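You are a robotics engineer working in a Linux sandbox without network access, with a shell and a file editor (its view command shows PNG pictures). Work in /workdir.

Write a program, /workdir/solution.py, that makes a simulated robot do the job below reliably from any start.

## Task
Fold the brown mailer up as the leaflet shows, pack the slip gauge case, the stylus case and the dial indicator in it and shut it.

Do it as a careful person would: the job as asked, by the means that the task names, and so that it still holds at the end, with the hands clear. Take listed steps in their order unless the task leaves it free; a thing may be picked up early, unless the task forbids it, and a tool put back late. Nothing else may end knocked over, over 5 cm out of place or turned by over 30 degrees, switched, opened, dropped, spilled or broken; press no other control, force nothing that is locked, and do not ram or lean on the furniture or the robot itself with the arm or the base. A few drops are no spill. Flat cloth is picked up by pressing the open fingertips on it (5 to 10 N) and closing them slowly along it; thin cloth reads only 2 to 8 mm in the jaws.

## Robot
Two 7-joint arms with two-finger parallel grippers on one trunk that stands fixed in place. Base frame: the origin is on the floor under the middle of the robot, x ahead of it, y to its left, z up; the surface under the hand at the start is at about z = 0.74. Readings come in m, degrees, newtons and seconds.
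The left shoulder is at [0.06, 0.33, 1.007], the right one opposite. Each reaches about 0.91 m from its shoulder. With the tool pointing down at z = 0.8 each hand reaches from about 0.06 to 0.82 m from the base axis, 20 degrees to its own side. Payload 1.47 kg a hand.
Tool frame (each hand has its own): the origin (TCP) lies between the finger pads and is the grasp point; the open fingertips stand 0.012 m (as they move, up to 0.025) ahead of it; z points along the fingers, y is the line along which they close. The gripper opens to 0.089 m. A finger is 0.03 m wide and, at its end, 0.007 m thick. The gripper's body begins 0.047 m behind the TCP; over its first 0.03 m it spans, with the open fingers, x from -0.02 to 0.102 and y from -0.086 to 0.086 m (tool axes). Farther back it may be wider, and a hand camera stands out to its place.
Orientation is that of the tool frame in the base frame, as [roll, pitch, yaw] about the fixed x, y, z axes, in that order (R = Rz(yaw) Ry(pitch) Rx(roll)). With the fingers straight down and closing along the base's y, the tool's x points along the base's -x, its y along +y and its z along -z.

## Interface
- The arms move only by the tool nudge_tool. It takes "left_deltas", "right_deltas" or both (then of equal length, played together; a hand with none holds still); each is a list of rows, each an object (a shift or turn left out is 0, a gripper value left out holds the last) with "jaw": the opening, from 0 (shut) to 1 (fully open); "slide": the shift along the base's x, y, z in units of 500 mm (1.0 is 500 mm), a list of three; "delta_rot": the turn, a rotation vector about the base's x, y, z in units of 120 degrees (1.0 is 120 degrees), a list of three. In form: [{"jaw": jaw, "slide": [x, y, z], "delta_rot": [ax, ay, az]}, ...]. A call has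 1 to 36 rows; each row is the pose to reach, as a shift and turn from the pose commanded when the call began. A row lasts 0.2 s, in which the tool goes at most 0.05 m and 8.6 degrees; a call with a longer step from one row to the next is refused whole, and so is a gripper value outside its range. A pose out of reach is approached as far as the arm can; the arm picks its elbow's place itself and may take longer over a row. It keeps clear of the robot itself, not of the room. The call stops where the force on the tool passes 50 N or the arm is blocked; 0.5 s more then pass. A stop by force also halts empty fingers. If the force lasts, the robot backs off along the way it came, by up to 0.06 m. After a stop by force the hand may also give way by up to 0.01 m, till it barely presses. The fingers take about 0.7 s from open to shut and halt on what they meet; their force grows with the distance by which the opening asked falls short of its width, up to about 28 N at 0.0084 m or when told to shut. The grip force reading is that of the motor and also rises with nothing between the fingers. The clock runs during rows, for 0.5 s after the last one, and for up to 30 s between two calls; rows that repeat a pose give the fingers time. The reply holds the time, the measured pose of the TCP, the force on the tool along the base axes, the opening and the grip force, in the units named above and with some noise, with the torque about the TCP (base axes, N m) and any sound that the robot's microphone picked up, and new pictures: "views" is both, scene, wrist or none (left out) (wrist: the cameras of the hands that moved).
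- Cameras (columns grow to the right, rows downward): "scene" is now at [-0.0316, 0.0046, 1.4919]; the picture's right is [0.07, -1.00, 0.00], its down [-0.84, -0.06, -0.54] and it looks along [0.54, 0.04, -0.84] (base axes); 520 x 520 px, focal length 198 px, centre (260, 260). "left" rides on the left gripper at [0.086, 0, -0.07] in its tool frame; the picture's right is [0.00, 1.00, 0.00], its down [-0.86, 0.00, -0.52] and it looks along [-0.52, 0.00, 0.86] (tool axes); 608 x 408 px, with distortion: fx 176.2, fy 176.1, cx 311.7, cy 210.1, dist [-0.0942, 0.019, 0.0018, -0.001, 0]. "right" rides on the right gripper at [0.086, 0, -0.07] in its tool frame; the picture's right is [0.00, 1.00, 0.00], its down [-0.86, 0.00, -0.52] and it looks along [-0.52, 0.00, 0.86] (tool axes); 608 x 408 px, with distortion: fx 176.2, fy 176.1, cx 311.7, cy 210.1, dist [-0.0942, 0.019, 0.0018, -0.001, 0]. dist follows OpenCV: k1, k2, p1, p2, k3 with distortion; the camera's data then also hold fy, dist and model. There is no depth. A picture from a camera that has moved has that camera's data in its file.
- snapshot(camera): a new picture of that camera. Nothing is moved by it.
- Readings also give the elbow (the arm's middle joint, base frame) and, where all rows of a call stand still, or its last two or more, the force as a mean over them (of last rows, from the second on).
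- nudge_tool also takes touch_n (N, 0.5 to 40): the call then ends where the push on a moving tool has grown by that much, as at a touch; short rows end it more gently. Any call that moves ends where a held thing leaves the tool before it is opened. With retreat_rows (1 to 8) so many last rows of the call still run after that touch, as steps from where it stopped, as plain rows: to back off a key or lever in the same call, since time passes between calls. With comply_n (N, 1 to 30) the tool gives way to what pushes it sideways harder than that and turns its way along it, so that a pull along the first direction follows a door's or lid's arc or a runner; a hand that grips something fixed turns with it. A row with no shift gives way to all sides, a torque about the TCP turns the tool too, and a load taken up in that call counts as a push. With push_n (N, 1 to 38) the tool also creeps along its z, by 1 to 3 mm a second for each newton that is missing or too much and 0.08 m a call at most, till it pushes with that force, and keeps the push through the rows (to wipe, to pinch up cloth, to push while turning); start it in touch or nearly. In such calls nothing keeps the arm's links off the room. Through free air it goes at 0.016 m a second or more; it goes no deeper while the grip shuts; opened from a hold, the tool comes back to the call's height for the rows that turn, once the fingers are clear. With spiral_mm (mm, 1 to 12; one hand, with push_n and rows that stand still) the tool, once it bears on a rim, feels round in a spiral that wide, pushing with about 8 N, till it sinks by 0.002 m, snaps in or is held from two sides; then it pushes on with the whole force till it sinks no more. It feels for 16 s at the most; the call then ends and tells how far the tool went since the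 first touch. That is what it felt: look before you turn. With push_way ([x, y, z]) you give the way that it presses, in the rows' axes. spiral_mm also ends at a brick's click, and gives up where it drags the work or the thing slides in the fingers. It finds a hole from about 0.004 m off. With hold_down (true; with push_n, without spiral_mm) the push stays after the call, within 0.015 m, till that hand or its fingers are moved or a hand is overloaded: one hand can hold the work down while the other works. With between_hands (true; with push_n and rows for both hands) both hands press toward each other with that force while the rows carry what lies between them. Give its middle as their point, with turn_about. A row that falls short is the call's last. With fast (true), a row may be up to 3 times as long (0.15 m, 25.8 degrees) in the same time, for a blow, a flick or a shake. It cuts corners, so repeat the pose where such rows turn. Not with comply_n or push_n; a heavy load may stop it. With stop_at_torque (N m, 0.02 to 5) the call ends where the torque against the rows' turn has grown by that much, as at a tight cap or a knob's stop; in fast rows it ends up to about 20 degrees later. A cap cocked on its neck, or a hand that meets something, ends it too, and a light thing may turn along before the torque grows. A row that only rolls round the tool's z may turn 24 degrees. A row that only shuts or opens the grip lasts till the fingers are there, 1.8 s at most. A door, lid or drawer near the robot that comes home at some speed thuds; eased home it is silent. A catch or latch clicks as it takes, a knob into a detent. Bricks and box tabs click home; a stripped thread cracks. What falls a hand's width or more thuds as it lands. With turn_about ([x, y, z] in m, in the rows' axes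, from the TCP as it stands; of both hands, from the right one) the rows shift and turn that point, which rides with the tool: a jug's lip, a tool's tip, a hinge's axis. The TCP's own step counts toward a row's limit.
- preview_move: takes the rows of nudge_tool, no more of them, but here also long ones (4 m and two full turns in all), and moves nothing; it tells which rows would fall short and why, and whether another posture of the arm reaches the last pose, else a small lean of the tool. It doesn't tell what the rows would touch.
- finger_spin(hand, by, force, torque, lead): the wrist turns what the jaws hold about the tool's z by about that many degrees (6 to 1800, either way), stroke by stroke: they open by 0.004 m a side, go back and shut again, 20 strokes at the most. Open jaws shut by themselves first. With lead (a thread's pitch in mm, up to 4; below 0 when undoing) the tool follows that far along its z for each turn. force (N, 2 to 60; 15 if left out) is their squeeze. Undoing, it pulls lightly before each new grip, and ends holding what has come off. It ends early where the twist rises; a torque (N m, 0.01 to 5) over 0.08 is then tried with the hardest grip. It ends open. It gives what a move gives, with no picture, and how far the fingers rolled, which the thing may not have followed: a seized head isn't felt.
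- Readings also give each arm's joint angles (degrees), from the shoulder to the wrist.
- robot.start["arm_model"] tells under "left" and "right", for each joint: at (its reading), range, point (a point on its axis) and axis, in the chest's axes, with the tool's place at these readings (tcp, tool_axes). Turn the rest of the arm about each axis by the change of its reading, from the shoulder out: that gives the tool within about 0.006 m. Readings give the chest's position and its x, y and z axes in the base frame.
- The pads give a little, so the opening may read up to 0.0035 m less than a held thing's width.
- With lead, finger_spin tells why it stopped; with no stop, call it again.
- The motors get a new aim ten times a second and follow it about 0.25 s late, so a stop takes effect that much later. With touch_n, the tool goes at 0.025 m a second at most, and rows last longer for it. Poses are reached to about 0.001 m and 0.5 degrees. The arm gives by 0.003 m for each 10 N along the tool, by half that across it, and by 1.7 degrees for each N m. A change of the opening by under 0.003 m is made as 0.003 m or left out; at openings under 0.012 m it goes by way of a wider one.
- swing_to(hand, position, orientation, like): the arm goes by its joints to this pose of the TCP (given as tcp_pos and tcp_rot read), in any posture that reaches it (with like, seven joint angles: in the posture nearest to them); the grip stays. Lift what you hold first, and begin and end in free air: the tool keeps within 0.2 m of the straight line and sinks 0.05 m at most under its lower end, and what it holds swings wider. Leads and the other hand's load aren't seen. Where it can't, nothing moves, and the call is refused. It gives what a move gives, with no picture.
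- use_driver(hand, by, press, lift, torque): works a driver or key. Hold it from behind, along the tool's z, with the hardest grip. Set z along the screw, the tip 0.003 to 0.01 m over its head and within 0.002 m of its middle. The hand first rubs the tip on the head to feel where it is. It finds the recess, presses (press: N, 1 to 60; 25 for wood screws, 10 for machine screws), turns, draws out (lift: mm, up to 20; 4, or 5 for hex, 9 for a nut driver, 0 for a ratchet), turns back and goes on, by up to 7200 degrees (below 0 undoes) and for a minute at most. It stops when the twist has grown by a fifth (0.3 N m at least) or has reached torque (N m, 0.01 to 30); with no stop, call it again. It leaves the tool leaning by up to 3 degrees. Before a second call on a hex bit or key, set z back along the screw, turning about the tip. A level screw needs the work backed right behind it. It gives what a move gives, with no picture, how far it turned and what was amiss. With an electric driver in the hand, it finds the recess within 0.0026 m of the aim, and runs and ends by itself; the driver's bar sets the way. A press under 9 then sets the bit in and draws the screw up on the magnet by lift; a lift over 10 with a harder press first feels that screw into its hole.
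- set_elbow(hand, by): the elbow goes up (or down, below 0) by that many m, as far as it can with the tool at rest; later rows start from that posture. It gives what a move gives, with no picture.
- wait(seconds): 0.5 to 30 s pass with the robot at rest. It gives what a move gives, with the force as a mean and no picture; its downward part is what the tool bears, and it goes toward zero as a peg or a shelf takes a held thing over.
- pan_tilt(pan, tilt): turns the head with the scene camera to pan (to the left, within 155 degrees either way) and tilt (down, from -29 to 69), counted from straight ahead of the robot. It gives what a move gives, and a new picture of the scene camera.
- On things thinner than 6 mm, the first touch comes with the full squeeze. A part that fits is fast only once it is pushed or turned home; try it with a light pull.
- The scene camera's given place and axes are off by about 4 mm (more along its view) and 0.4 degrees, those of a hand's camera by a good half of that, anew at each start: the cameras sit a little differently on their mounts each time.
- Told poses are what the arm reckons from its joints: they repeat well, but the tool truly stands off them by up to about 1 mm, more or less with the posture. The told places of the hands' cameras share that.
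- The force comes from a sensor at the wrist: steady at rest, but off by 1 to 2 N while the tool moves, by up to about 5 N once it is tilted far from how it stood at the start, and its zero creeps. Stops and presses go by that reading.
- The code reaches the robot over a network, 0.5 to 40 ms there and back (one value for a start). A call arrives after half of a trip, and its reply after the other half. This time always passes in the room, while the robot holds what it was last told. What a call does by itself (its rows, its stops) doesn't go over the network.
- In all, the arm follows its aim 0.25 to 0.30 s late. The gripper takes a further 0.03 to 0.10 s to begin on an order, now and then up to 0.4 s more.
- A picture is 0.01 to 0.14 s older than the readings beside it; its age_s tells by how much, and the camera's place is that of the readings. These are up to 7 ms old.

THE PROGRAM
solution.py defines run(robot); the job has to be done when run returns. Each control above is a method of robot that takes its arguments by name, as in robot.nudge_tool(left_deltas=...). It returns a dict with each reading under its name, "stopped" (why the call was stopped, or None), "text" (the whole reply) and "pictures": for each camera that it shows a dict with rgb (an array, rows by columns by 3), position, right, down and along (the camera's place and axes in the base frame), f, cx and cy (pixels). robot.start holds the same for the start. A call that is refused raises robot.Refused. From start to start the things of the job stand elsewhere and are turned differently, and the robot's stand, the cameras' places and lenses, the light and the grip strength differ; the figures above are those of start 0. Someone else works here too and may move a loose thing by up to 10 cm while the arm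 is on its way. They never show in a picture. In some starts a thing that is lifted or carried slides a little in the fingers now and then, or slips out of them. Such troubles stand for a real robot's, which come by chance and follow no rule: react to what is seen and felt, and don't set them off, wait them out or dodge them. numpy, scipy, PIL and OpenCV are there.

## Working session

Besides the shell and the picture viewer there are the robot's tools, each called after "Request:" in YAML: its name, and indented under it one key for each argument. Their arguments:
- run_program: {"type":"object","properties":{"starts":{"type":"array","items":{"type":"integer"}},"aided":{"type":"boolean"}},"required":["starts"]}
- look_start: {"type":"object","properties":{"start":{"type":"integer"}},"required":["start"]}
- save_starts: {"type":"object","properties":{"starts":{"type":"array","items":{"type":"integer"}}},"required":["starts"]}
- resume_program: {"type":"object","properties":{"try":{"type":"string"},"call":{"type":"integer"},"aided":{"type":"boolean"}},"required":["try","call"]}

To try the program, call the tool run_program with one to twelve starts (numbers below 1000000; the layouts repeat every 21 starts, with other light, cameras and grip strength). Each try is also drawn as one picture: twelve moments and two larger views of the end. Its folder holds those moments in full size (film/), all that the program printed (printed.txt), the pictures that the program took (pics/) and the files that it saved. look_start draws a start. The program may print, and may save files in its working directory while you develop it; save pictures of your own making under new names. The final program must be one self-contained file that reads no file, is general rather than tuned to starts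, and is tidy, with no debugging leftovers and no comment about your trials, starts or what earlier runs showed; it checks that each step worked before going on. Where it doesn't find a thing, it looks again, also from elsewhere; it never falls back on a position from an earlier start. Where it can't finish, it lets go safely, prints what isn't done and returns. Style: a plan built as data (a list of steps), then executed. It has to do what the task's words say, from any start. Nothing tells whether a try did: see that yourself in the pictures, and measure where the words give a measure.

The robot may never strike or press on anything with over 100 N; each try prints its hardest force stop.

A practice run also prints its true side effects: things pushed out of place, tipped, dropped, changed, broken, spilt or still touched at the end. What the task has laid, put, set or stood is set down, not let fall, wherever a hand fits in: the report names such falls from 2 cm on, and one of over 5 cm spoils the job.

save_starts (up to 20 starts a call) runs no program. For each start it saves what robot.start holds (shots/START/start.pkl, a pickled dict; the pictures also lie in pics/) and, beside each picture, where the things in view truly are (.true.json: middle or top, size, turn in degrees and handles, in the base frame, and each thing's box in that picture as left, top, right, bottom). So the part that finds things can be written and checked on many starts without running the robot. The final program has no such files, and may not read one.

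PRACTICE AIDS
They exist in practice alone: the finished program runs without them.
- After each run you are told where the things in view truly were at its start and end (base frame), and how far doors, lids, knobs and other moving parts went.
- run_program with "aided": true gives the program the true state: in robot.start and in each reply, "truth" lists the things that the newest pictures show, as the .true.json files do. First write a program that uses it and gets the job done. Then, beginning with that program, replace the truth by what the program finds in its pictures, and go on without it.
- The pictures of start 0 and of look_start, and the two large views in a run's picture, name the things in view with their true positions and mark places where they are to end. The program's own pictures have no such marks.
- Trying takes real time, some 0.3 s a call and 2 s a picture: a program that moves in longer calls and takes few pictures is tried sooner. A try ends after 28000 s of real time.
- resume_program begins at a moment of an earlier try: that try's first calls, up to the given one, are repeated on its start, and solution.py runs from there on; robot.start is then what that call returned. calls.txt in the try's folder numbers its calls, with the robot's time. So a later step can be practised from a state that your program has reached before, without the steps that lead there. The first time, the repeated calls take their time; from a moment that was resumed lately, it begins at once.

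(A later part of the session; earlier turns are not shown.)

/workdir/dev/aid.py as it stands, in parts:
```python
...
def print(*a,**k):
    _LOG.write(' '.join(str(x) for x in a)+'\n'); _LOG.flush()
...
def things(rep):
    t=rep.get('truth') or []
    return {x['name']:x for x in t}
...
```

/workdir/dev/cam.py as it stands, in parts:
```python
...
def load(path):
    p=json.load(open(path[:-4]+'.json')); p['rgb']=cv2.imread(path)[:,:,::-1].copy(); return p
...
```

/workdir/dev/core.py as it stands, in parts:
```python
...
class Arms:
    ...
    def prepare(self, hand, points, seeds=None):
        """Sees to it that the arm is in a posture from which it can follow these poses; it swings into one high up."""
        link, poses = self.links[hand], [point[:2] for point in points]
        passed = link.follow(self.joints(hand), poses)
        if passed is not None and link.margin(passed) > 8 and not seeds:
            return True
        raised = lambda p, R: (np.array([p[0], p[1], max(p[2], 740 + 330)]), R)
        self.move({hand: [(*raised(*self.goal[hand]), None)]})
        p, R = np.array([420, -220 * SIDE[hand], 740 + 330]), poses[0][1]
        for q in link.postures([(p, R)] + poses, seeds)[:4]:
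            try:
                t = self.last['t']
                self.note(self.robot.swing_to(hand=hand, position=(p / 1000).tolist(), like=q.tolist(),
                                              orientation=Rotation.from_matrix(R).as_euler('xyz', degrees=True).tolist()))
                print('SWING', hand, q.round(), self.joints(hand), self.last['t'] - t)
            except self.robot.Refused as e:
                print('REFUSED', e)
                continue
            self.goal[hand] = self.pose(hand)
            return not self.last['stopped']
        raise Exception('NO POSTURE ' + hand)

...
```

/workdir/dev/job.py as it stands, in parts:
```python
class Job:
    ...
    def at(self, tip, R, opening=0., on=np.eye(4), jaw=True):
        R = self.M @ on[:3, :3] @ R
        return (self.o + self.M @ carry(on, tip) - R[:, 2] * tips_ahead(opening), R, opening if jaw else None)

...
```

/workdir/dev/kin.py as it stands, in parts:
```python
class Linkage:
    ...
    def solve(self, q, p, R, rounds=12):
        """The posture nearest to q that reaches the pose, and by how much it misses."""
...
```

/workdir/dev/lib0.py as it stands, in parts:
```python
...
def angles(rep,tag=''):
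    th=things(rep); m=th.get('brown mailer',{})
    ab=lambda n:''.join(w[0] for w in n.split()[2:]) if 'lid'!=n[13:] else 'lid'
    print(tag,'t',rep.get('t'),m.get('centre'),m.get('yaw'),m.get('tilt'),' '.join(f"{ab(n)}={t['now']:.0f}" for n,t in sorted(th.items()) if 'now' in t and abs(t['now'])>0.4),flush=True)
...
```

```bash
mkdir -p /workdir/src && cd /workdir/src && cat > a_geometry.py <<'EOF'
"""Folds a roll-end mailer, packs three things in it and shuts it.

Lengths are in mm and angles in degrees. The mailer's own frame has its origin on the table under the middle of
the box's floor, X to the right, Y toward the lid and Z up.
"""
import re

import cv2
import numpy as np
from scipy.spatial.transform import Rotation

HANDS = ('left', 'right')
SIDE = {'left': -1, 'right': 1}
OTHER = {'left': 'right', 'right': 'left'}
TABLE = 740.0
FULL = 88.8
UP = np.array([0., 0., 1.])


class Trouble(Exception):
    """A step did not work."""


def require(fact, complaint):
    if not fact:
        raise Trouble(complaint)


# ---------------------------------------------------------------- geometry

def sin(angle):
    return np.sin(np.radians(angle))


def cos(angle):
    return np.cos(np.radians(angle))


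def wrapped(angle, period=360):
    return (angle + period / 2) % period - period / 2


def length(v):
    return float(np.linalg.norm(v))


def unit(v):
    return np.asarray(v, float) / length(v)


def turn(axis, angle):
    x, y, z = unit(axis)
    cross = np.array([[0, -z, y], [z, 0, -x], [-y, x, 0]])
    return np.eye(3) + sin(angle) * cross + (1 - cos(angle)) * cross @ cross


def twist(R, R0):
    """The rotation vector from R0 to R."""
    return Rotation.from_matrix(R @ R0.T).as_rotvec(degrees=True)


def twisted(vector):
    return Rotation.from_rotvec(vector, degrees=True).as_matrix()


def rigid(R, p):
    T = np.eye(4)
    T[:3, :3], T[:3, 3] = R, p
    return T


def lying(place):
    """The frame of a thing that lies on the table at x, y, yaw."""
    return rigid(turn(UP, place[2]), [place[0], place[1], TABLE])


def about(point, axis, angle):
    R = turn(axis, angle)
    return rigid(R, np.asarray(point, float) - R @ np.asarray(point, float))


def carry(T, points):
    return np.asarray(points, float) @ T[:3, :3].T + T[:3, 3]


def at_height(points, z):
    points = np.asarray(points, float)
    return np.concatenate([points, np.full(points.shape[:-1] + (1,), z)], -1)


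def lattice(*axes):
    return np.stack(np.meshgrid(*axes, indexing='ij'), -1).reshape(-1, len(axes)).astype(float)


def rectangle(x0, x1, y0, y1):
    return [(x0, y0), (x1, y0), (x1, y1), (x0, y1)]


def filling(outline, spacing):
    """Points spread over a convex outline."""
    outline = np.asarray(outline, np.float32)
    spans = [np.linspace(a + 1, b - 1, int((b - a) / spacing) + 2) for a, b in zip(outline.min(0), outline.max(0))]
    return np.array([p for p in lattice(*spans) if cv2.pointPolygonTest(outline, tuple(p), False) >= 0])


def ramp(first, *legs):
    """The rows of values from first on through legs, each a number of rows and the values that it ends at."""
    rows = [np.array(first, float)]
    for count, *values in legs:
        rows += list(np.linspace(rows[-1], values, count + 1)[1:])
    return rows[1:]


def between(start, poses, step, angle):
    """The poses on from start, with more put between them so that no step is longer than that."""
    p0, R0 = start
    for p, R in poses:
        v = twist(R, R0)
        count = max(1, int(np.ceil(max(length(p - p0) / step, length(v) / angle))))
        for k in range(1, count + 1):
            yield p0 + (p - p0) * k / count, twisted(v * k / count) @ R0
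        p0, R0 = p, R
EOF
cat > b_model.py <<'EOF'


# ---------------------------------------------------------------- the mailer and the things to pack

HALF_X, HALF_Y, WALL, CARD = 98.3, 61.5, 65.0, 3.0
MID = CARD / 2
LID_CREASE, TUCK_CREASE, WING_CREASE, EAR_CREASE = 126.5, 246.2, 87.3, 95.0


def panels():
    """Each panel of the flat blank: its parent, a point of its crease, its outward direction and its outline."""
    table = {
        'floor': (None, None, None, rectangle(-HALF_X, HALF_X, -HALF_Y, HALF_Y)),
        'front wall': ('floor', (0, -HALF_Y), (0, -1), rectangle(-EAR_CREASE, EAR_CREASE, -HALF_Y - WALL, -HALF_Y)),
        'back wall': ('floor', (0, HALF_Y), (0, 1), rectangle(-EAR_CREASE, EAR_CREASE, HALF_Y, LID_CREASE)),
        'lid': ('back wall', (0, LID_CREASE), (0, 1), rectangle(-WING_CREASE, WING_CREASE, LID_CREASE, TUCK_CREASE)),
        'tuck': ('lid', (0, TUCK_CREASE), (0, 1), [(-82, TUCK_CREASE), (82, TUCK_CREASE), (82, 288), (77, 299), (66, 303.5),
                                                   (-66, 303.5), (-77, 299), (-82, 288)]),
    }
    ear = np.array([(EAR_CREASE, 64), (152, 64), (152, 108), (128, 121), (EAR_CREASE, 124.5)])
    wing = np.array([(WING_CREASE, 127.5), (104, 132), (119, 143), (143, 178), (143, 218), (WING_CREASE, 237)])
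    for side, s in SIDE.items():
        for name, parent, crease, outline in (
                ('front ear', 'front wall', EAR_CREASE, ear * (1, -1)),
                ('back ear', 'back wall', EAR_CREASE, ear),
                ('wing', 'lid', WING_CREASE, wing),
                ('outer wall', 'floor', HALF_X, rectangle(HALF_X, 163.3, -62, 62)),
                ('wall top', f'{side} outer wall', 163.3, rectangle(163.3, 170, -60, 60)),
                ('inner wall', f'{side} wall top', 170, [(170, -59), (232, -56), (232, 56), (170, 59)])):
            table[f'{side} {name}'] = (parent, (s * crease, 0), (s, 0), np.array(outline) * (s, 1))
    return table


PANELS = panels()


def folded(folds):
    """For each panel, what takes it from its place in the flat blank to its place at these fold angles."""
    moved = {}
    for name, (parent, point, outward, _) in PANELS.items():
        moved[name] = moved[parent] if parent else np.eye(4)
        if folds.get(name):
            moved[name] = moved[name] @ about([*point, MID], [outward[1], -outward[0], 0], folds[name])
    return moved


def prism(outline, height):
    return np.vstack([at_height(outline, 0), at_height(outline, height)])


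SLABS = {name: prism(panel[3], CARD) for name, panel in PANELS.items()}
SPECKS = {name: at_height(filling(panel[3], 30), CARD) for name, panel in PANELS.items()}


def mailer_parts(place, folds, points=SLABS):
    """The corners, or other points, of each panel in the base frame."""
    frame = lying(place)
    return [carry(frame @ T, points[name]) for name, T in folded(folds).items()]


class Item:
    """A thing to pack: its outline about the place of the grip, with its length along x, and its X in the box."""

    def __init__(self, outline, height, tones, berth, stem=0):
        self.outline, self.height, self.tones, self.berth, self.stem = np.array(outline), height, tones, berth, stem
        self.width = np.ptp(self.outline[:, 1])
        self.radius = np.linalg.norm(self.outline, axis=1).max()

    def parts(self, place):
        return [carry(lying(place), prism(self.outline, self.height))]


ITEMS = {
    'slip gauge case': Item(rectangle(-42.5, 42.5, -22, 22), 18, (0.5, 2.8), 52),
    'stylus case': Item(rectangle(-37.5, 37.5, -15, 15), 17, (2.8, 12), 0),
    'dial indicator': Item([(22 * cos(a), 22 * sin(a)) for a in range(0, 360, 15)], 16, (-0.35, 0.65), -52, stem=50),
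}
EOF
cat > d_vision.py <<'EOF'


# ---------------------------------------------------------------- seeing

def sample(image, uv):
    """The image's values at these pixels; 0 outside it."""
    flat = np.clip(uv.reshape(-1, 2), -9, 9999).astype(np.float32)
    rows = np.vstack([flat, np.zeros((-len(flat) % 512 + 512, 2), np.float32)]).reshape(-1, 512, 2)
    return cv2.remap(image, rows, None, cv2.INTER_LINEAR).ravel()[:len(flat)].reshape(uv.shape[:-1])


class View:
    """One picture without its distortion. Its tone is -1 on the table, 1 on card and near 0 on grey things."""

    def __init__(self, picture, camera, casts, mounts):
        self.camera, self.mounts = camera, mounts
        self.told = np.array(picture['position']) * 1000
        self.axes = np.array([picture[k] for k in ('right', 'down', 'along')], float)
        self.focal = np.array([picture['f'], picture.get('fy', picture['f'])])
        self.centre = np.array([picture['cx'], picture['cy']], float)
        rgb = np.asarray(picture['rgb'], np.float32)
        if picture.get('dist') is not None:
            lens = lambda centre: np.array([[self.focal[0], 0, centre[0]], [0, self.focal[1], centre[1]], [0, 0, 1]])
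            maps = cv2.initUndistortRectifyMap(lens(self.centre), np.array(picture['dist'], float), None, lens(self.centre + 30),
                                               (rgb.shape[1] + 60, rgb.shape[0] + 60), cv2.CV_32FC1)
            rgb, self.centre = cv2.remap(rgb, *maps, cv2.INTER_LINEAR), self.centre + 30
        red, green, _ = cv2.split(cv2.GaussianBlur(rgb, (0, 0), 0.6))
        teal = (red < 0.92 * green) & (green > 60)
        if teal.mean() > 0.08 or camera not in casts:
            casts[camera] = 0.8 / np.median(red[teal] / green[teal]) if teal.any() else 1.0
        self.bright = red * np.float32(casts[camera])
        self.tone = (self.bright - green) / (self.bright + green + 8) / 0.103

    def project(self, points):
        """The pixels of these points, far outside the picture for those behind the camera."""
        mount = self.mounts[self.camera]
        seen = ((points - self.told) @ self.axes.T - mount[:3]) @ twisted(mount[3:])
        depth = seen[..., 2:]
        return np.where(depth > 10, self.centre + self.focal * seen[..., :2] / np.maximum(depth, 10), -1e4)

    def cover(self, parts):
        """The pixels that these convex parts cover, and the two corners of each edge round each of them."""
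        mask = np.zeros(self.tone.shape, np.float32)
        edges, first = [np.zeros((0, 2), int)], 0
        for part in parts:
            uv = self.project(part)
            if np.abs(uv).max() < 3000:
                hull = cv2.convexHull(uv.astype(np.float32), returnPoints=False).ravel()
                cv2.fillConvexPoly(mask, np.round(uv[hull] * 8).astype(np.int32), 1, shift=3)
                edges.append(first + np.stack([hull, np.roll(hull, -1)], 1))
            first += len(part)
        return mask, np.vstack(edges)

    def silhouette(self, parts):
        """Pixels along the outline of the parts, with the outward direction and the edge of each."""
        mask, edges = self.cover(parts)
        a, b = self.project(np.vstack(parts))[edges.T]
        sizes = np.linalg.norm(b - a, axis=1)
        counts = (sizes / 3).astype(int)
        which = np.repeat(np.arange(len(edges)), counts)
        share = (np.arange(len(which)) - (np.cumsum(counts) - counts)[which] + 0.5) / counts[which]
        pixels = a[which] + (b - a)[which] * share[:, None]
        outward = (b - a)[which][:, ::-1] * (1, -1) / sizes[which, None]
        keep = ((sample(mask, pixels + 2 * outward) + sample(mask, pixels + 4 * outward) < 0.1)
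                & (sample(mask, pixels - 3 * outward) > 0.9))
        return pixels[keep], outward[keep], edges[which[keep]]

    def marks(self, parts, level, reach):
        """Where, within reach of the outline of the parts, a tone of that level or more meets the table."""
        pixels, outward, edges = self.silhouette(parts)
        offsets = np.arange(-reach - 2.5, reach + 3, 0.5)
        tones = sample(self.tone, pixels[:, None] + offsets[:, None] * outward[:, None])
        middle = (level - 0.5) / 2
        inner, outer = tones[:, 5:-6], tones[:, 6:-5]
        found = (inner >= middle) & (outer < middle) & (tones[:, :-11] > level) & (tones[:, 11:] < -0.55)
        shifts = np.where(found, offsets[5:-6] + 0.5 * (inner - middle) / np.maximum(inner - outer, 1e-6), 99)
        shift = shifts[np.arange(len(shifts)), np.abs(shifts).argmin(1)]
        keep = shift < 99
        return (pixels + shift[:, None] * outward)[keep], edges[keep]

    def votes(self, parts, level):
        """How many places along the outline of the parts bear it out, and how many speak against it."""
        pixels, outward, _ = self.silhouette(parts)
        inside, outside = (sample(self.tone, pixels + way * outward) for way in (-2.5, 2.5))
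        return np.array([((inside > level) & (outside < -0.55)).sum(), ((inside < -0.55) | (outside > max(0.8, level))).sum()])

    def misses(self, corners, marks):
        pixels, edges = marks
        a, b = self.project(corners)[edges.T]
        along, off = b - a, pixels - a
        return (along[:, 0] * off[:, 1] - along[:, 1] * off[:, 0]) / (np.linalg.norm(along, axis=1) + 1e-9)


def fit(views, shape, guess, spread, level=0.5, reaches=(10, 6, 3, 2)):
    """The values, about guess, with which the outline of shape(values) suits the views best, and their uncertainty."""
    guess, spread = np.array(guess, float), np.array(spread, float)
    values = guess.copy()
    for reach in reaches:
        parts = shape(values)
        marks = [view.marks(parts, level, reach) for view in views]

        def misses(values):
            corners = np.vstack(shape(values))
            return np.concatenate([view.misses(corners, found) for view, found in zip(views, marks)])
        now = misses(values)
        slopes = np.stack([(misses(values + step) - now) / 0.05 for step in 0.05 * np.eye(len(values))], 1)
        change = np.zeros(len(values))
        for scale in (1, 0.5, 0.3, 0.25, 0.25):
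            weights = 0.1 / (1 + ((now + slopes @ change) / (scale * reach)) ** 2)
            normal = slopes.T * weights @ slopes + np.diag(spread ** -2)
            change = -np.linalg.solve(normal, slopes.T * weights @ now + (values - guess) / spread ** 2)
        values += change
    return values, np.sqrt(np.diag(np.linalg.inv(normal)))


def votes(views, parts, level=0.5):
    return sum(view.votes(parts, level) for view in views)


def merit(views, parts, level=0.5):
    return votes(views, parts, level) @ (1, -1)


def search_mailer(views, folds, around, span):
    """The place, within span of around, at which most of the mailer falls on card in the views."""
    specks = np.vstack(mailer_parts((0, 0, 0), folds, SPECKS))
    tones = [np.clip(view.tone, -1, 1) - 0.4 * (np.abs(view.tone - 0.2) < 0.4) * view.tone for view in views]
    for step in (np.array([20, 20, 8]), np.array([6, 6, 2])):
        xs, ys, yaws = (np.arange(c - s, c + s + 1, d) for c, s, d in zip(around, span, step))
        shifts = at_height(lattice(xs, ys), 0)
        scores = np.array([sum(sample(tone, view.project(specks @ turn(UP, yaw).T + shifts[:, None])).sum(1)
                               for view, tone in zip(views, tones)) for yaw in yaws])
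        yaw, shift = np.unravel_index(scores.argmax(), scores.shape)
        around, span = np.array([*shifts[shift, :2], yaws[yaw]]), 1.5 * step
    return around


class Chart:
    """The table top as the views show it, in cells of the base frame."""
    CELL = 4
    XS, YS = np.arange(200, 1000, CELL), np.arange(-760, 760, CELL)
    CELLS = lattice(XS, YS).reshape(len(XS), len(YS), 2)

    def __init__(self, views):
        seen = np.any([sample(view.tone, view.project(at_height(self.CELLS, TABLE))) < -0.6 for view in views], 0)
        self.bare = cv2.morphologyEx(seen.astype(np.uint8), cv2.MORPH_OPEN, np.ones((3, 3), np.uint8))
        require(self.bare.mean() > 0.1, 'the table is not in view')
        self.front = self.XS[self.bare.mean(1) > 0.2].min()
        self.right, self.left = self.YS[self.bare.mean(0) > 0.2][[0, -1]]

    def add(self, parts):
        """Counts the cells under and closely round these parts as table, as far as the table goes."""
        under = np.zeros_like(self.bare)
        for part in parts:
            cells = (part[:, 1::-1] - (self.YS[0], self.XS[0])) / self.CELL
            cv2.fillConvexPoly(under, cv2.convexHull(np.round(cells).astype(np.int32)), 1)
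        self.bare |= cv2.dilate(under, np.ones((9, 9), np.uint8)) & (self.XS >= self.front)[:, None]

    def free(self, points):
        """For each point, whether no more than the table and the things of the job is there."""
        cells = (points[..., 1::-1] - (self.YS[0], self.XS[0])) / self.CELL
        return sample(self.bare.astype(np.float32), cells) > 0.5

    @classmethod
    def candidates(cls, views, item, mailer):
        """Places where the item's colour lies with table or mailer all round it, the likeliest first."""
        def disc(radius):
            offsets = lattice(*[np.arange(-20, 21) * cls.CELL] * 2)
            return (np.linalg.norm(offsets, axis=1) <= radius).reshape(41, 41).astype(np.float32)
        core, ring = disc(0.6 * item.radius), disc(item.radius + 22) - disc(item.radius + 8)
        scores = []
        for view in views:
            uv = view.project(at_height(cls.CELLS, TABLE + item.height))
            tone, covered = sample(view.tone, uv), sample(view.cover(mailer)[0], uv) > 0.5
            like = (tone > item.tones[0]) & (tone < item.tones[1]) & ~covered & (sample(view.bright, uv) > 45)
            share = lambda mask, kernel: cv2.filter2D(mask.astype(np.float32), -1, kernel / kernel.sum())
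            scores.append(share(like, core) * share((tone < -0.55) | covered, ring) ** 2)
        score = np.max(scores, 0) + np.mean(scores, 0)
        for _ in range(3):
            if score.max() < 0.12:
                return
            best = cls.CELLS[np.unravel_index(score.argmax(), score.shape)]
            score[np.linalg.norm(cls.CELLS - best, axis=2) < 50] = 0
            yield best


def fit_item(views, item, around):
    """The item's place near around, with its stem along x if it has one; None if its outline is not there."""
    level = min(item.tones[0], 0.6)
    yaws = (0,) if item.stem else range(0, 180, 15)
    yaw = max(yaws, key=lambda yaw: merit(views, item.parts([*around, yaw]), level)
              + sum(len(view.marks(item.parts([*around, yaw]), level, 4)[0]) for view in views))
    place, _ = fit(views, item.parts, [*around, yaw], (15, 15, 0.1 if item.stem else 20), level, (9, 6, 4, 3, 2))
    agree, object_ = votes(views, item.parts(place), level)
    outline = max(len(view.silhouette(item.parts(place))[0]) for view in views)
    if agree < 0.4 * outline or object_ > 0.6 * agree:
        return None
    if item.stem:
        yaws = np.arange(0, 360, 3)
        line = lambda aside: np.array([carry(lying([*place[:2], yaw]), lattice(range(29, item.stem - 3, 2), [aside], [8])) for yaw in yaws])
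        tone = lambda aside: sum(np.minimum(sample(view.tone, view.project(line(aside))), 0.3).mean(1) for view in views)
        place[2] = yaws[(tone(0) - np.maximum(tone(-7), tone(7))).argmax()]
    return place
EOF
cat > t_v1.py <<'EOF'
import pickle,json,time,sys
for f in ('a_geometry','b_model','d_vision'): exec(open(f+'.py').read())
np.set_printoptions(precision=1,suppress=True,linewidth=200)
for n in range(20):
    t0=time.time()
    s=pickle.load(open(f'../shots/{n}/start.pkl','rb')); th={}
    for c in ('scene','left','right'):
        for x in json.load(open(f'../shots/{n}/pics/000_{c}.true.json'))['things']: th[x['name']]=x
    mounts={c:np.zeros(6) for c in s['pictures']}
    views=[View(p,c,{},mounts) for c,p in s['pictures'].items()]
    g=search_mailer(views,{},(560,-40,0),(200,280,180)); t1=time.time()
    v,u=fit(views,lambda v:mailer_parts(v,{}),g,(15,15,6))
    tr=lambda t:np.array([*np.array(t['centre'][:2])*1000,t['yaw']])
    e=v-tr(th['brown mailer']); e[2]=wrapped(e[2])
    ch=Chart(views); out=[]
    for name,item in ITEMS.items():
        r=None
        for k,c in enumerate(Chart.candidates(views,item,mailer_parts(v,{}))):
            r=fit_item(views,item,c)
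            if r is not None: break
        T=tr(th[name])
        if item.stem: T=np.array([T[0]-13*sin(T[2]),T[1]+13*cos(T[2]),T[2]-90])
        out.append(None if r is None else f"{k}{np.array([*(r-T)[:2],wrapped((r-T)[2],360 if item.stem else 180)])}")
    print(n,e,votes(views,mailer_parts(v,{})),ch.front,ch.right,ch.left,*out,f'{t1-t0:.1f} {time.time()-t1:.1f}')
EOF
python3 t_v1.py
```

```text
0 [ 0.7  0.9 -0. ] [255   9] 324 -656 752 0[ 1.4 -0.9  3. ] 0[  0.6   4.8 -22.7] 0[ 1.7 -0.8 -3. ] 3.2 0.7
1 [2.6 0.  0.2] [300  13] 368 -656 756 0[4.2 0.4 0.2] 0[ 2.4  3.1 -0.3] 0[ 2.6 -1.4 -3. ] 2.8 0.7
2 [-0.7 -0.9 -0.1] [384   8] 368 -708 696 0[-0.4 -1.   3.3] 0[-0.6 -2.1  9.8] 0[  0.7   0.8 -83. ] 2.9 0.7
3 [ 1.3 -2.1 -0.2] [418  14] 268 -760 664 0[ 0.2 -0.8  0.1] 0[ 5.3 12.5  0.3] 0[-1.1  5.2  0. ] 3.1 0.7
4 [-2.8  1.9  0.5] [342  13] 308 -604 756 0[-1.1  2.7 -0.1] 0[-5.3  2.5  1. ] None 2.8 0.7
5 [-4.2  0.   0. ] [314  17] 312 -604 756 0[-3.5 -1.5 -0.9] 0[-3.2 -0.4  0.8] 0[-1.6  1.7 47. ] 2.9 0.7
6 [-3.1 -4.3  0.1] [322   8] 312 -604 756 0[-1.4 -1.4 -0.6] 0[-1.7 -4.4  1. ] 0[-3.  -6.1 -3. ] 3.0 0.7
7 [ 1.4  1.3 -0.4] [471   5] 316 -712 712 0[ 2.6 -0.6  0.4] 0[ 3.6 -0.5 -0.6] 0[1.7 3.3 0. ] 3.0 0.7
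8 [-3.9  0.5  0. ] [404  26] 264 -656 744 0[-0.5 -2.3  0.3] 0[-4.2  1.4 -2.1] 2[ 587.4 -225.4 -149. ] 2.8 0.7
9 [ 1.1 -1.2 -0.4] [400  14] 312 -656 752 0[-0.1 -0.6 -0.9] 0[-0.5 -0.3  1.4] 0[-2.3  0.9 -2. ] 3.0 0.7
10 [0.7 1.  0. ] [364  10] 320 -656 744 0[ 0.5 -3.2  0.4] 0[-1.5  3.1 23.2] 0[ 3.1  2.7 -6. ] 3.1 0.7
11 [ 2.9 -3.3 -0.3] [340   6] 364 -760 596 0[ 1.2 -2.  -1.4] 1[ 4.5 -1.7 -0.1] None 2.9 0.7
12 [-1.  -2.4  0.1] [366   6] 368 -612 756 0[ 1.4 -5.6 -1.1] 0[-1.4 -3.8 -1.2] None 3.1 0.7
13 [ 2.6 -0.6  0. ] [413  21] 324 -760 592 0[4.6 1.4 4.3] 0[-1.9  1.5 -2.1] 0[ 2.4 -0.6  0. ] 3.2 0.7
14 [-1.2 -2.1 -0.1] [276   6] 364 -760 656 0[-1.7 -3.1 -3.5] 0[-1.7 -7.5 -0.7] 0[ 0.5 -1.3 -2. ] 3.2 0.7
15 [-1.7 -2.6 -0.6] [361  12] 316 -760 604 0[-0.6 -4.6 -1.5] 0[ 0.7 -5.2  1.9] 0[-0.9  2.8 -5. ] 3.3 0.7
16 [-2.4 -0.5  0.1] [465  11] 320 -752 652 0[-3.2 -1.1  0.1] None None 3.2 0.7
17 [ 0.6 -2.5 -0.2] [263  14] 416 -712 696 0[ 0.5 -1.8 -0.9] 0[-7.5  2.  -5. ] 0[ 0.9 -6.4  3. ] 3.1 0.7
18 [-1.5 -1.2  0.2] [322   4] 416 -708 700 0[ 2.  -1.  -0.6] 0[-0.4 -1.  -2.6] 0[ 0.2 -4.1  0. ] 3.1 0.7
19 [-3.9 -1.7 -0.5] [273  52] 316 -604 756 0[-5.9 -2.2  2.8] 0[-0.9  2.4 10.1] None 3.1 0.7
```

```bash
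cd /workdir/src && cat > t_v2.py <<'EOF'
import pickle,json,time,sys
for f in ('a_geometry','b_model','d_vision'): exec(open(f+'.py').read())
rows=[]
for n,name in ((4,'dial indicator'),(8,'dial indicator'),(11,'dial indicator'),(12,'dial indicator'),(16,'dial indicator'),(19,'dial indicator'),(16,'stylus case'),(0,'stylus case')):
    s=pickle.load(open(f'../shots/{n}/start.pkl','rb')); th={}
    for c in ('scene','left','right'):
        for x in json.load(open(f'../shots/{n}/pics/000_{c}.true.json'))['things']: th[x['name']]=x
    mounts={c:np.zeros(6) for c in s['pictures']}
    row=[]
    for c,p in s['pictures'].items():
        v=View(p,c,{},mounts); uv=v.project(np.array(th[name]['centre'])*1000)
        t=cv2.getRectSubPix(v.tone,(40,40),tuple(map(float,uv))); b=cv2.getRectSubPix(v.bright,(40,40),tuple(map(float,uv)))
        row+=[cv2.applyColorMap(np.clip((t+1.5)*85,0,255).astype(np.uint8),cv2.COLORMAP_JET),cv2.cvtColor(np.clip(b,0,255).astype(np.uint8),cv2.COLOR_GRAY2BGR)]
    rows.append(np.vstack(row))
cv2.imwrite('/tmp/a.png',cv2.resize(np.hstack(rows),None,fx=4,fy=4,interpolation=cv2.INTER_NEAREST))
EOF
python3 t_v2.py
```

```text
(no output)
```

View /tmp/a.png

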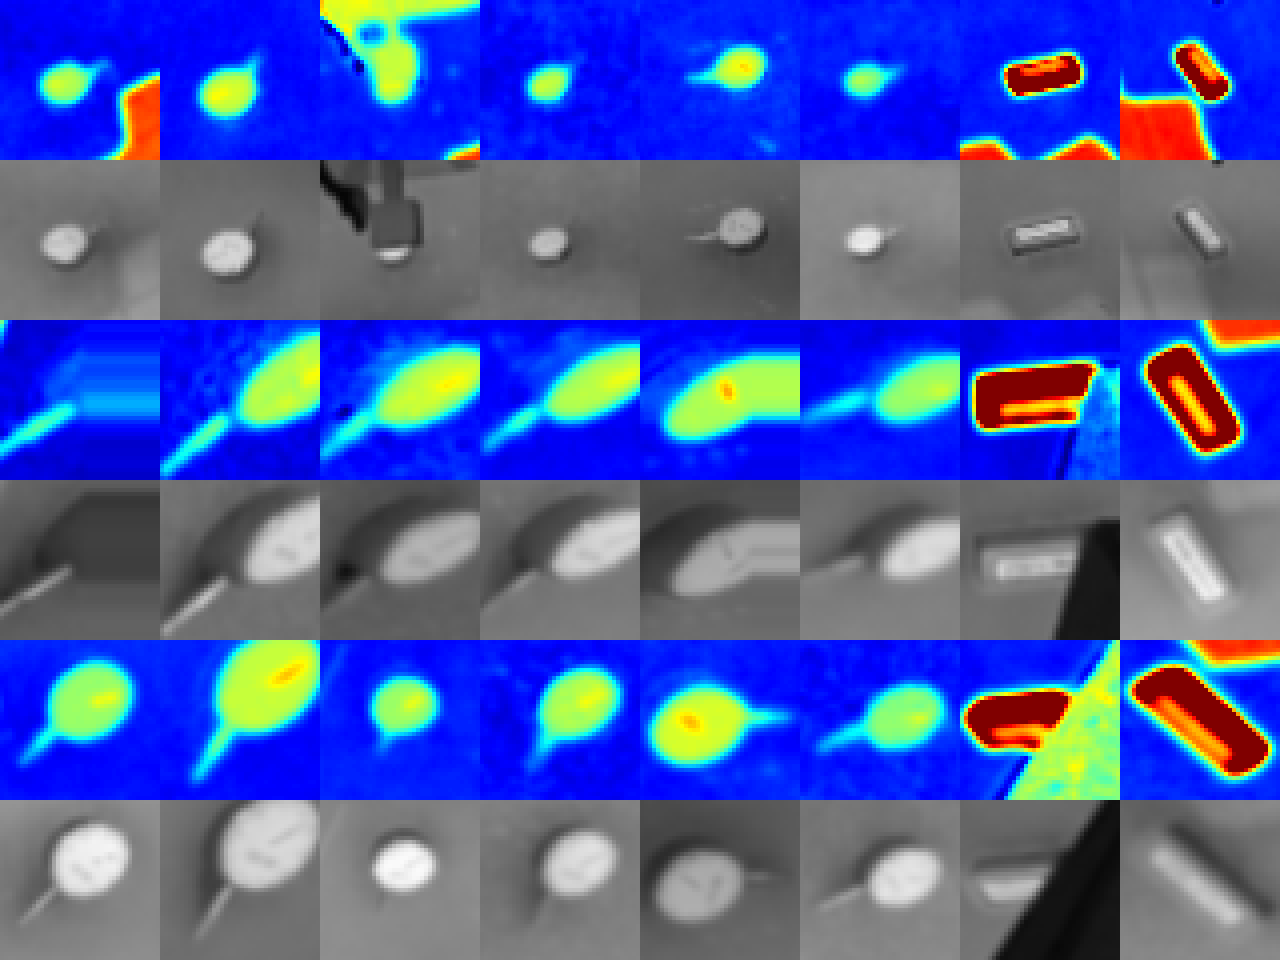

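```bash
cd /workdir/src && python3 - <<'EOF'
s=open('b_model.py').read()
i=s.index('class Item:')
s=s[:i]+'''class Item:
    """A thing to pack.

    Its outline lies about the place of the grip, with its length along x, and shows between two heights. Its
    tones lie in a range; at its edge they fall through three levels. Its berth is its X in the box.
    """

    def __init__(self, outline, heights, tones, edge, berth, stem=0):
        self.outline, self.heights, self.tones, self.edge = np.array(outline), heights, tones, edge
        self.berth, self.stem, self.top = berth, stem, heights[1]
        self.width = np.ptp(self.outline[:, 1])
        self.radius = np.linalg.norm(self.outline, axis=1).max()

    def parts(self, place):
        return [carry(lying(place), prism(self.outline, *self.heights))]


CARD_EDGE = (0.5, 0, -0.55)
ITEMS = {
    'slip gauge case': Item(rectangle(-42.5, 42.5, -22, 22), (1, 18), (0.4, 2.8), (0.3, 0.2, -0.4), 52),
    'stylus case': Item(rectangle(-37.5, 37.5, -15, 15), (1, 17), (2.8, 12), (0.2, 1.3, 0.1), 0),
    'dial indicator': Item([(21.5 * cos(a), 21.5 * sin(a)) for a in range(0, 360, 15)], (15, 16), (-0.3, 0.65),
                           (-0.25, -0.4, -0.6), -52, stem=50),
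}
'''
s=s.replace('''def prism(outline, height):
    return np.vstack([at_height(outline, 0), at_height(outline, height)])''','''def prism(outline, foot, top):
    return np.vstack([at_height(outline, foot), at_height(outline, top)])''').replace('prism(panel[3], CARD)','prism(panel[3], 0, CARD)')
open('b_model.py','w').write(s)
s=open('d_vision.py').read()
s=s.replace('''        counts = (sizes / 3).astype(int)
''','''        counts = np.diff(np.floor(np.cumsum(sizes) / 3), prepend=0).astype(int)
''')
s=s.replace('''    def marks(self, parts, level, reach):
        """Where, within reach of the outline of the parts, a tone of that level or more meets the table."""''','''    def marks(self, parts, levels, reach):
        """Where, within reach of the outline of the parts, the tone falls through these levels."""''')
s=s.replace('''        middle = (level - 0.5) / 2
''','''        high, middle, low = levels
''').replace("(tones[:, :-11] > level) & (tones[:, 11:] < -0.55)","(tones[:, :-11] > high) & (tones[:, 11:] < low)")
s=s.replace("def votes(self, parts, level):","def votes(self, parts, levels):")
s=s.replace("return np.array([((inside > level) & (outside < -0.55)).sum(), ((inside < -0.55) | (outside > max(0.8, level))).sum()])",
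"return np.array([((inside > levels[0]) & (outside < levels[2])).sum(),\n                         ((inside < -0.6) | (outside > levels[1] + 0.8)).sum()])")
s=s.replace("level=0.5","levels=CARD_EDGE").replace("parts, level,","parts, levels,").replace("parts, level)","parts, levels)")
i=s.index('def search_mailer'); j=s.index('class Chart')
s=s[:i]+'''def search(views, specks, worth, around, span, steps):
    """The place, within span of around, at which the specks of a thing fall on the tones of most worth."""
    maps = [worth(view.tone).astype(np.float32) for view in views]
    for step in np.array(steps):
        xs, ys, yaws = (c + d * np.arange(-(s // d), s // d + 1) for c, s, d in zip(around, span, step))
        shifts = at_height(lattice(xs, ys), TABLE)
        scores = np.array([sum(sample(image, view.project(specks @ turn(UP, yaw).T + shifts[:, None])).sum(1)
                               for view, image in zip(views, maps)) for yaw in yaws])
        yaw, shift = np.unravel_index(scores.argmax(), scores.shape)
        around, span = np.array([*shifts[shift, :2], yaws[yaw]]), 1.5 * step
    return around


def search_mailer(views, folds, around, span):
    specks = np.vstack(mailer_parts((0, 0, 0), folds, SPECKS)) - TABLE * UP
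    return search(views, specks, lambda tone: np.interp(tone, (-0.9, -0.3, 0.4, 0.8), (-1, 0, 0, 1)), around, span,
                  [(25, 25, 10), (6, 6, 2.5)])


'''+s[j:]
s=s.replace("TABLE + item.height","TABLE + item.top")
i=s.index("    level = min(item.tones"); j=s.index("    if item.stem:\n        yaws")
s=s[:i]+'''    low, high = item.tones
    worth = lambda tone: np.where(tone < -0.6, -1, np.where((tone > low) & (tone < high), 1, 0.3))
    guess = search(views, at_height(filling(item.outline, 6), item.top), worth, (*around[:2], 0),
                   (21, 21, 0 if item.stem else 90), [(7, 7, 15), (2, 2, 4)])
    place, _ = fit(views, item.parts, guess, (15, 15, 0.1 if item.stem else 20), item.edge, (6, 4, 3, 2))
    agree, against = votes(views, item.parts(place), item.edge)
    if agree < 0.3 * max(len(view.silhouette(item.parts(place))[0]) for view in views) or against > 0.7 * agree:
        return None
'''+s[j:]
open('d_vision.py','w').write(s)
EOF
python3 t_v1.py
```

```text
0 [ 0.7  0.7 -0. ] [283   9] 324 -656 752 0[ 0.4 -2.   0.4] 0[ 1.1 -1.1 -0.2] 0[ 0.5 -2.  -3. ] 1.8 0.9
1 [2.  0.2 0.1] [333  10] 368 -656 756 0[3.7 0.3 0.1] 0[ 2.6 -0.7  4.2] 0[ 2.3 -2.3 -3. ] 2.0 0.8
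2 [-0.7 -1.  -0.1] [427   8] 368 -708 696 0[-0.  -0.5  2.9] 0[-0.2 -0.3 -3. ] 0[ -1.3  -1.  -83. ] 1.6 0.8
3 [ 1.3 -2.  -0.2] [462  14] 268 -760 664 0[-0.1 -1.  -0.1] 0[ 1.2 -1.6 -0.3] 0[-1.3  5.1  0. ] 1.6 0.8
4 [-2.9  1.6  0.5] [372  10] 308 -604 756 0[-1.3  2.2  0.3] 0[-5.5  1.7  0.9] 0[-2.7 -7.3  7. ] 1.7 0.9
5 [-4.2  0.1  0.1] [350  19] 312 -604 756 0[-3.  -1.  -0.1] 0[-1.8 -1.3  0.5] 0[-4.7 -0.6 53. ] 1.6 0.8
6 [-2.8 -4.   0.1] [362   5] 312 -604 756 0[-1.7 -1.4 -0.3] 0[-0.2 -2.4  0.1] 0[-5.1 -6.5  0. ] 1.8 0.8
7 [ 1.4  1.3 -0.4] [520   6] 316 -712 712 0[ 3.1 -0.9  0.2] 0[ 3.7 -1.1  4.2] 0[1.3 3.4 0. ] 1.4 0.8
8 [-3.8  0.5  0. ] [448  20] 264 -656 744 0[-0.1 -2.   0.3] 0[ 0.1  0.1 -0.2] 0[-5.5 -0.2  1. ] 1.5 0.8
9 [ 1.1 -1.1 -0.4] [443  11] 312 -656 752 0[ 0.2 -0.9 -0.7] 0[ 0.3 -1.2  4. ] 0[-2.6  0.3 -2. ] 1.5 0.8
10 [0.6 1.  0.1] [412   8] 320 -656 744 0[ 1.  -2.7  0.3] 0[-0.2 -0.2  1.4] 0[ 2.4 -1.9 -3. ] 1.6 0.8
11 [ 3.  -3.3 -0.3] [381   7] 364 -760 596 0[ 0.4 -2.1 -1.1] 0[-0.9 -2.9 -0.8] 0[ 1.1 -5.1  1. ] 1.5 0.8
12 [-0.9 -2.5  0. ] [403   7] 368 -612 756 0[ 1.4 -5.1 -1.9] 0[ 0.2 -2.5 -0.5] 0[-1.6 -2.6  1. ] 1.4 0.8
13 [  98.1   17.5 -116.4] [ 29 565] 324 -760 592 0[2.  2.4 2.2] 0[-1.3  1.6 -3.2] 0[ 1.5 -3.6 -3. ] 1.5 0.8
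14 [-1.2 -2.1 -0.1] [318   5] 364 -760 656 0[-2.  -3.  -1.5] 0[-1.5 -3.4 -2.3] 0[-0.9 -3.  -2. ] 1.5 0.8
15 [-1.6 -2.7 -0.5] [403  12] 316 -760 604 0[-1.5 -4.7 -1. ] 0[ 0.2 -4.   0.8] 0[-2.7  0.1  1. ] 1.4 0.8
16 [-2.4 -0.4  0.1] [505  10] 320 -752 652 0[-3.3 -0.9  0.6] 0[-2.8  2.1  1.4] 0[-2.5 -1.7 -6. ] 1.5 0.8
17 [ 0.6 -2.7 -0.1] [297  12] 416 -712 696 0[ 0.9 -2.5  2.4] 0[-1.  -1.7 -0.8] 0[-0.6 -3.7  3. ] 1.5 0.8
18 [-1.4 -1.   0.3] [364   4] 416 -708 700 0[ 2.3 -0.9  0.4] 0[ 1.7 -1.4  0.4] 0[-2.  -1.7 -6. ] 1.5 0.8
19 [-3.7 -1.4 -0.5] [302  43] 316 -604 756 0[2.9 6.4 0.1] 0[-2.9 -1.7  0.1] 0[-0.3 -2.6 -1. ] 1.5 0.8
```

```bash
cd /workdir/runs; for r in 019 020 021 022 023 024 025 026 027 028 030 031 032 033 036 037; do echo "== $r $(wc -l < ${r}_start10/calls.txt) $(grep -i -m1 -E 'resum|repeat' ${r}_start10/calls.txt ${r}_start10/printed.txt | cut -c1-120)"; sed -n '/^def run/,$p' ${r}_start10/solution.py | tail -n +3 | cut -c1-170; done 2>&1 | head -120
```

```text
== 019 60 
    j.go('left', j.at([-100,-90,130],from_side(-1,20)))
    j.take_front_wall('left')
    j.set_frame([510,0,740],-90)
    j.go('left', j.wall_pinch('left', 28, 0, 88), step=15); st(j,'upright',True)
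    j.go('right', j.at([190,100,60],from_side(1,77)))
    j.fold_ear('right','back')
    j.fold_ear('right','front')
    j.arms.last=robot.wait(seconds=2); st(j,'end')
== 020 78 
    j.go('right', j.shifted('right',[20,0,60]))
    j.roll_side('right')
    j.arms.last=robot.wait(seconds=2); st(j,'end')
== 021 85 
    j.go('right', j.shifted('right',[20,0,100]))
    j.leave_front_wall('left')
    j.go('left', j.at([-120,-110,140],from_side(-1,30)), j.at([-200,-50,100],from_side(-1,60)), views='both'); st(j,'away',True)
    j.locate()
    j.go('right', j.at([100,-100,130],from_side(1,30)))
    j.take_front_wall('right')
    j.set_frame([510,0,740],-90)
    j.go('right', j.wall_pinch('right', 28, 0, 88), step=15); st(j,'upright',True)
    j.fold_ear('left','front')
    j.fold_ear('left','back')
    j.go('left', j.shifted('left',[0,-30,90]))
    j.take_ears('left')
    j.leave_front_wall('right',88)
    j.arms.last=robot.wait(seconds=1); st(j,'end')
== 022 104 
    j.go('left', j.shifted('left',[0,0,-3])); st(j,'x')
    j.go('right', j.shifted('right',[120,0,40]))
    j.roll_side('right')
    j.arms.last=robot.wait(seconds=2); st(j,'end')
== 023 115 
    j.press('left',22,rows=4); st(j,'x')
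    j.go('right', j.shifted('right',[80,0,60]))
    j.ease_walls('left')
    j.go('right', j.side_pose('right',150,110,35,0))
    j.roll_side('right')
    j.arms.last=robot.wait(seconds=2); st(j,'end')
== 024 111 
    j.press('left',22,rows=4); st(j,'x')
    j.go('left',(None,None,None)); st(j,'x')
    j.arms.goal['left']=j.arms.pose('left')
    j.go('right', j.shifted('right',[120,0,40])); st(j,'x')
    j.go('left',j.shifted('left',[0,0,3])); st(j,'up')
    j.roll_side('right')
    j.go('right',(None,None,0),(None,None,0)); st(j,'squeezed')
    for k in range(3):
        j.go('right',j.shifted('right',[0,0,-3])); st(j,'down')
    j.go('right', (None, None, 30), (None, None, 30), j.shifted('right', [0, 0, 70]), views='both'); st(j, 'open')
== 025 114 
    j.press('left',22,rows=4); st(j,'x')
    j.go('right', j.shifted('right',[120,0,40])); st(j,'x')
    j.raise_pinch('left',3.2)
    j.roll_side('right')
    j.go('right',(None,None,0),(None,None,0)); st(j,'squeezed')
    for k in range(4):
        j.go('right',j.shifted('right',[0,0,-3])); st(j,'down')
    j.go('right', (None, None, 30), (None, None, 30), j.shifted('right', [0, 0, 70]), views='both'); st(j, 'open')
== 026 112 
    j.press('left',22,rows=4); st(j,'x')
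    j.go('right', j.shifted('right',[120,0,40])); st(j,'x')
    j.raise_pinch('left',2)
    j.locate()
    j.roll_side('right')
    j.go('right',(None,None,0),(None,None,0)); st(j,'squeezed')
    for k in range(3):
        j.go('right',j.shifted('right',[0,0,-3])); st(j,'down')
    j.go('right', (None, None, 30), (None, None, 30), j.shifted('right', [0, 0, 70]), views='both'); st(j, 'open')
== 027 111 
    j.set_frame([502,3.2,740],-90); st(j,'x')
    for xi,zi in ((77,26),(81,28),(85,28.5),(89,28),(92,27)):
        j.go('right',j.tips('right',(xi,zi),(100.3,25.8))); st(j,f'{xi}')
    j.go('right',(None,None,0),(None,None,0)); st(j,'squeezed')
    j.go('right',j.tips('right',(91,23),(100.3,23))[:2]+(0,)); st(j,'level')
    j.go('right',j.shifted('right',[0,0,-4])); st(j,'down')
    j.go('right', (None, None, 30), (None, None, 30), j.shifted('right', [0, 0, 70]), views='both'); st(j, 'open')
== 028 112 
    j.set_frame([502,3.2,740],-90); st(j,'x')
    def tp(xi,zi,lean):
        xo=100.3+38*max(0,-sin(lean))
        return j.side_pose('right',xi,zi,lean,(xo-xi)/cos(lean))
    j.go('right',tp(66,17,-5),tp(61,8,-8)); st(j,'deep')
    for k in ((68,8,-8),(73,8.5,-8),(78,9,-7),(83,9.5,-5),(88,10,-3),(91,10,0)):
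        j.go('right',tp(*k)); st(j,f'{k[0]}')
    j.go('right',(None,None,0),(None,None,0)); st(j,'squeezed'); print(j.arms.last['right_gripper_force'])
    j.go('right',j.shifted('right',[0,0,-4])); st(j,'down')
    j.go('right', (None, None, 30), (None, None, 30), j.shifted('right', [0, 0, 80]), views='both'); st(j, 'open')
== 030 136 
    j.set_frame([501.3,4,740],-90); st(j,'x')
    j.take_side('right')
    j.roll_side('left')
    j.seat_tabs('left')
    j.go('right',(None,None,26),(None,None,26),j.shifted('right',[0,0,80]),views='both'); st(j,'free')
== 031 165 
    j.set_frame([501,5,740],-90); st(j,'x')
    R=aim([0,0,-1],[0,-1,0])
    j.go('left',j.shifted('left',[-90,0,60]))
    for x in (54,48,42,36,30):
        j.go('right',j.at([x,-25,75],R,50),j.at([x,-25,60 if x>50 else 45],R,50))
        j.go('right',j.at([x,-25,5],R,50),touch_n=1.5,step=4); st(j,f'probe{x}')
        j.go('right',j.shifted('right',[0,0,40]))
    j.go('right',j.at([30,-25,110],R,30))
    j.locate(); print(j.o,j.yaw)
    j.wings()
== 032 173 
    j.set_frame([501.3,4,740],-90); st(j,'x')
    j.take_side('right')
    j.go('left',j.shifted('left',[-90,-20,50]))
    j.roll_side('left')
    j.seat_tabs('left')
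    j.go('right',(None,None,26),(None,None,26),j.shifted('right',[0,0,80])); st(j,'free')
    j.both({h:[j.shifted(h,[SIDE[h]*70,-20,50])] for h in HANDS},views='scene')
    j.locate(); print(j.o,j.yaw)
    j.wings()
    b=tang(j,'lid'); print('lid',b)
    j.locate(); print(j.o,j.yaw)
    j.shut(b if b==b else 45)
== 033 173 
```

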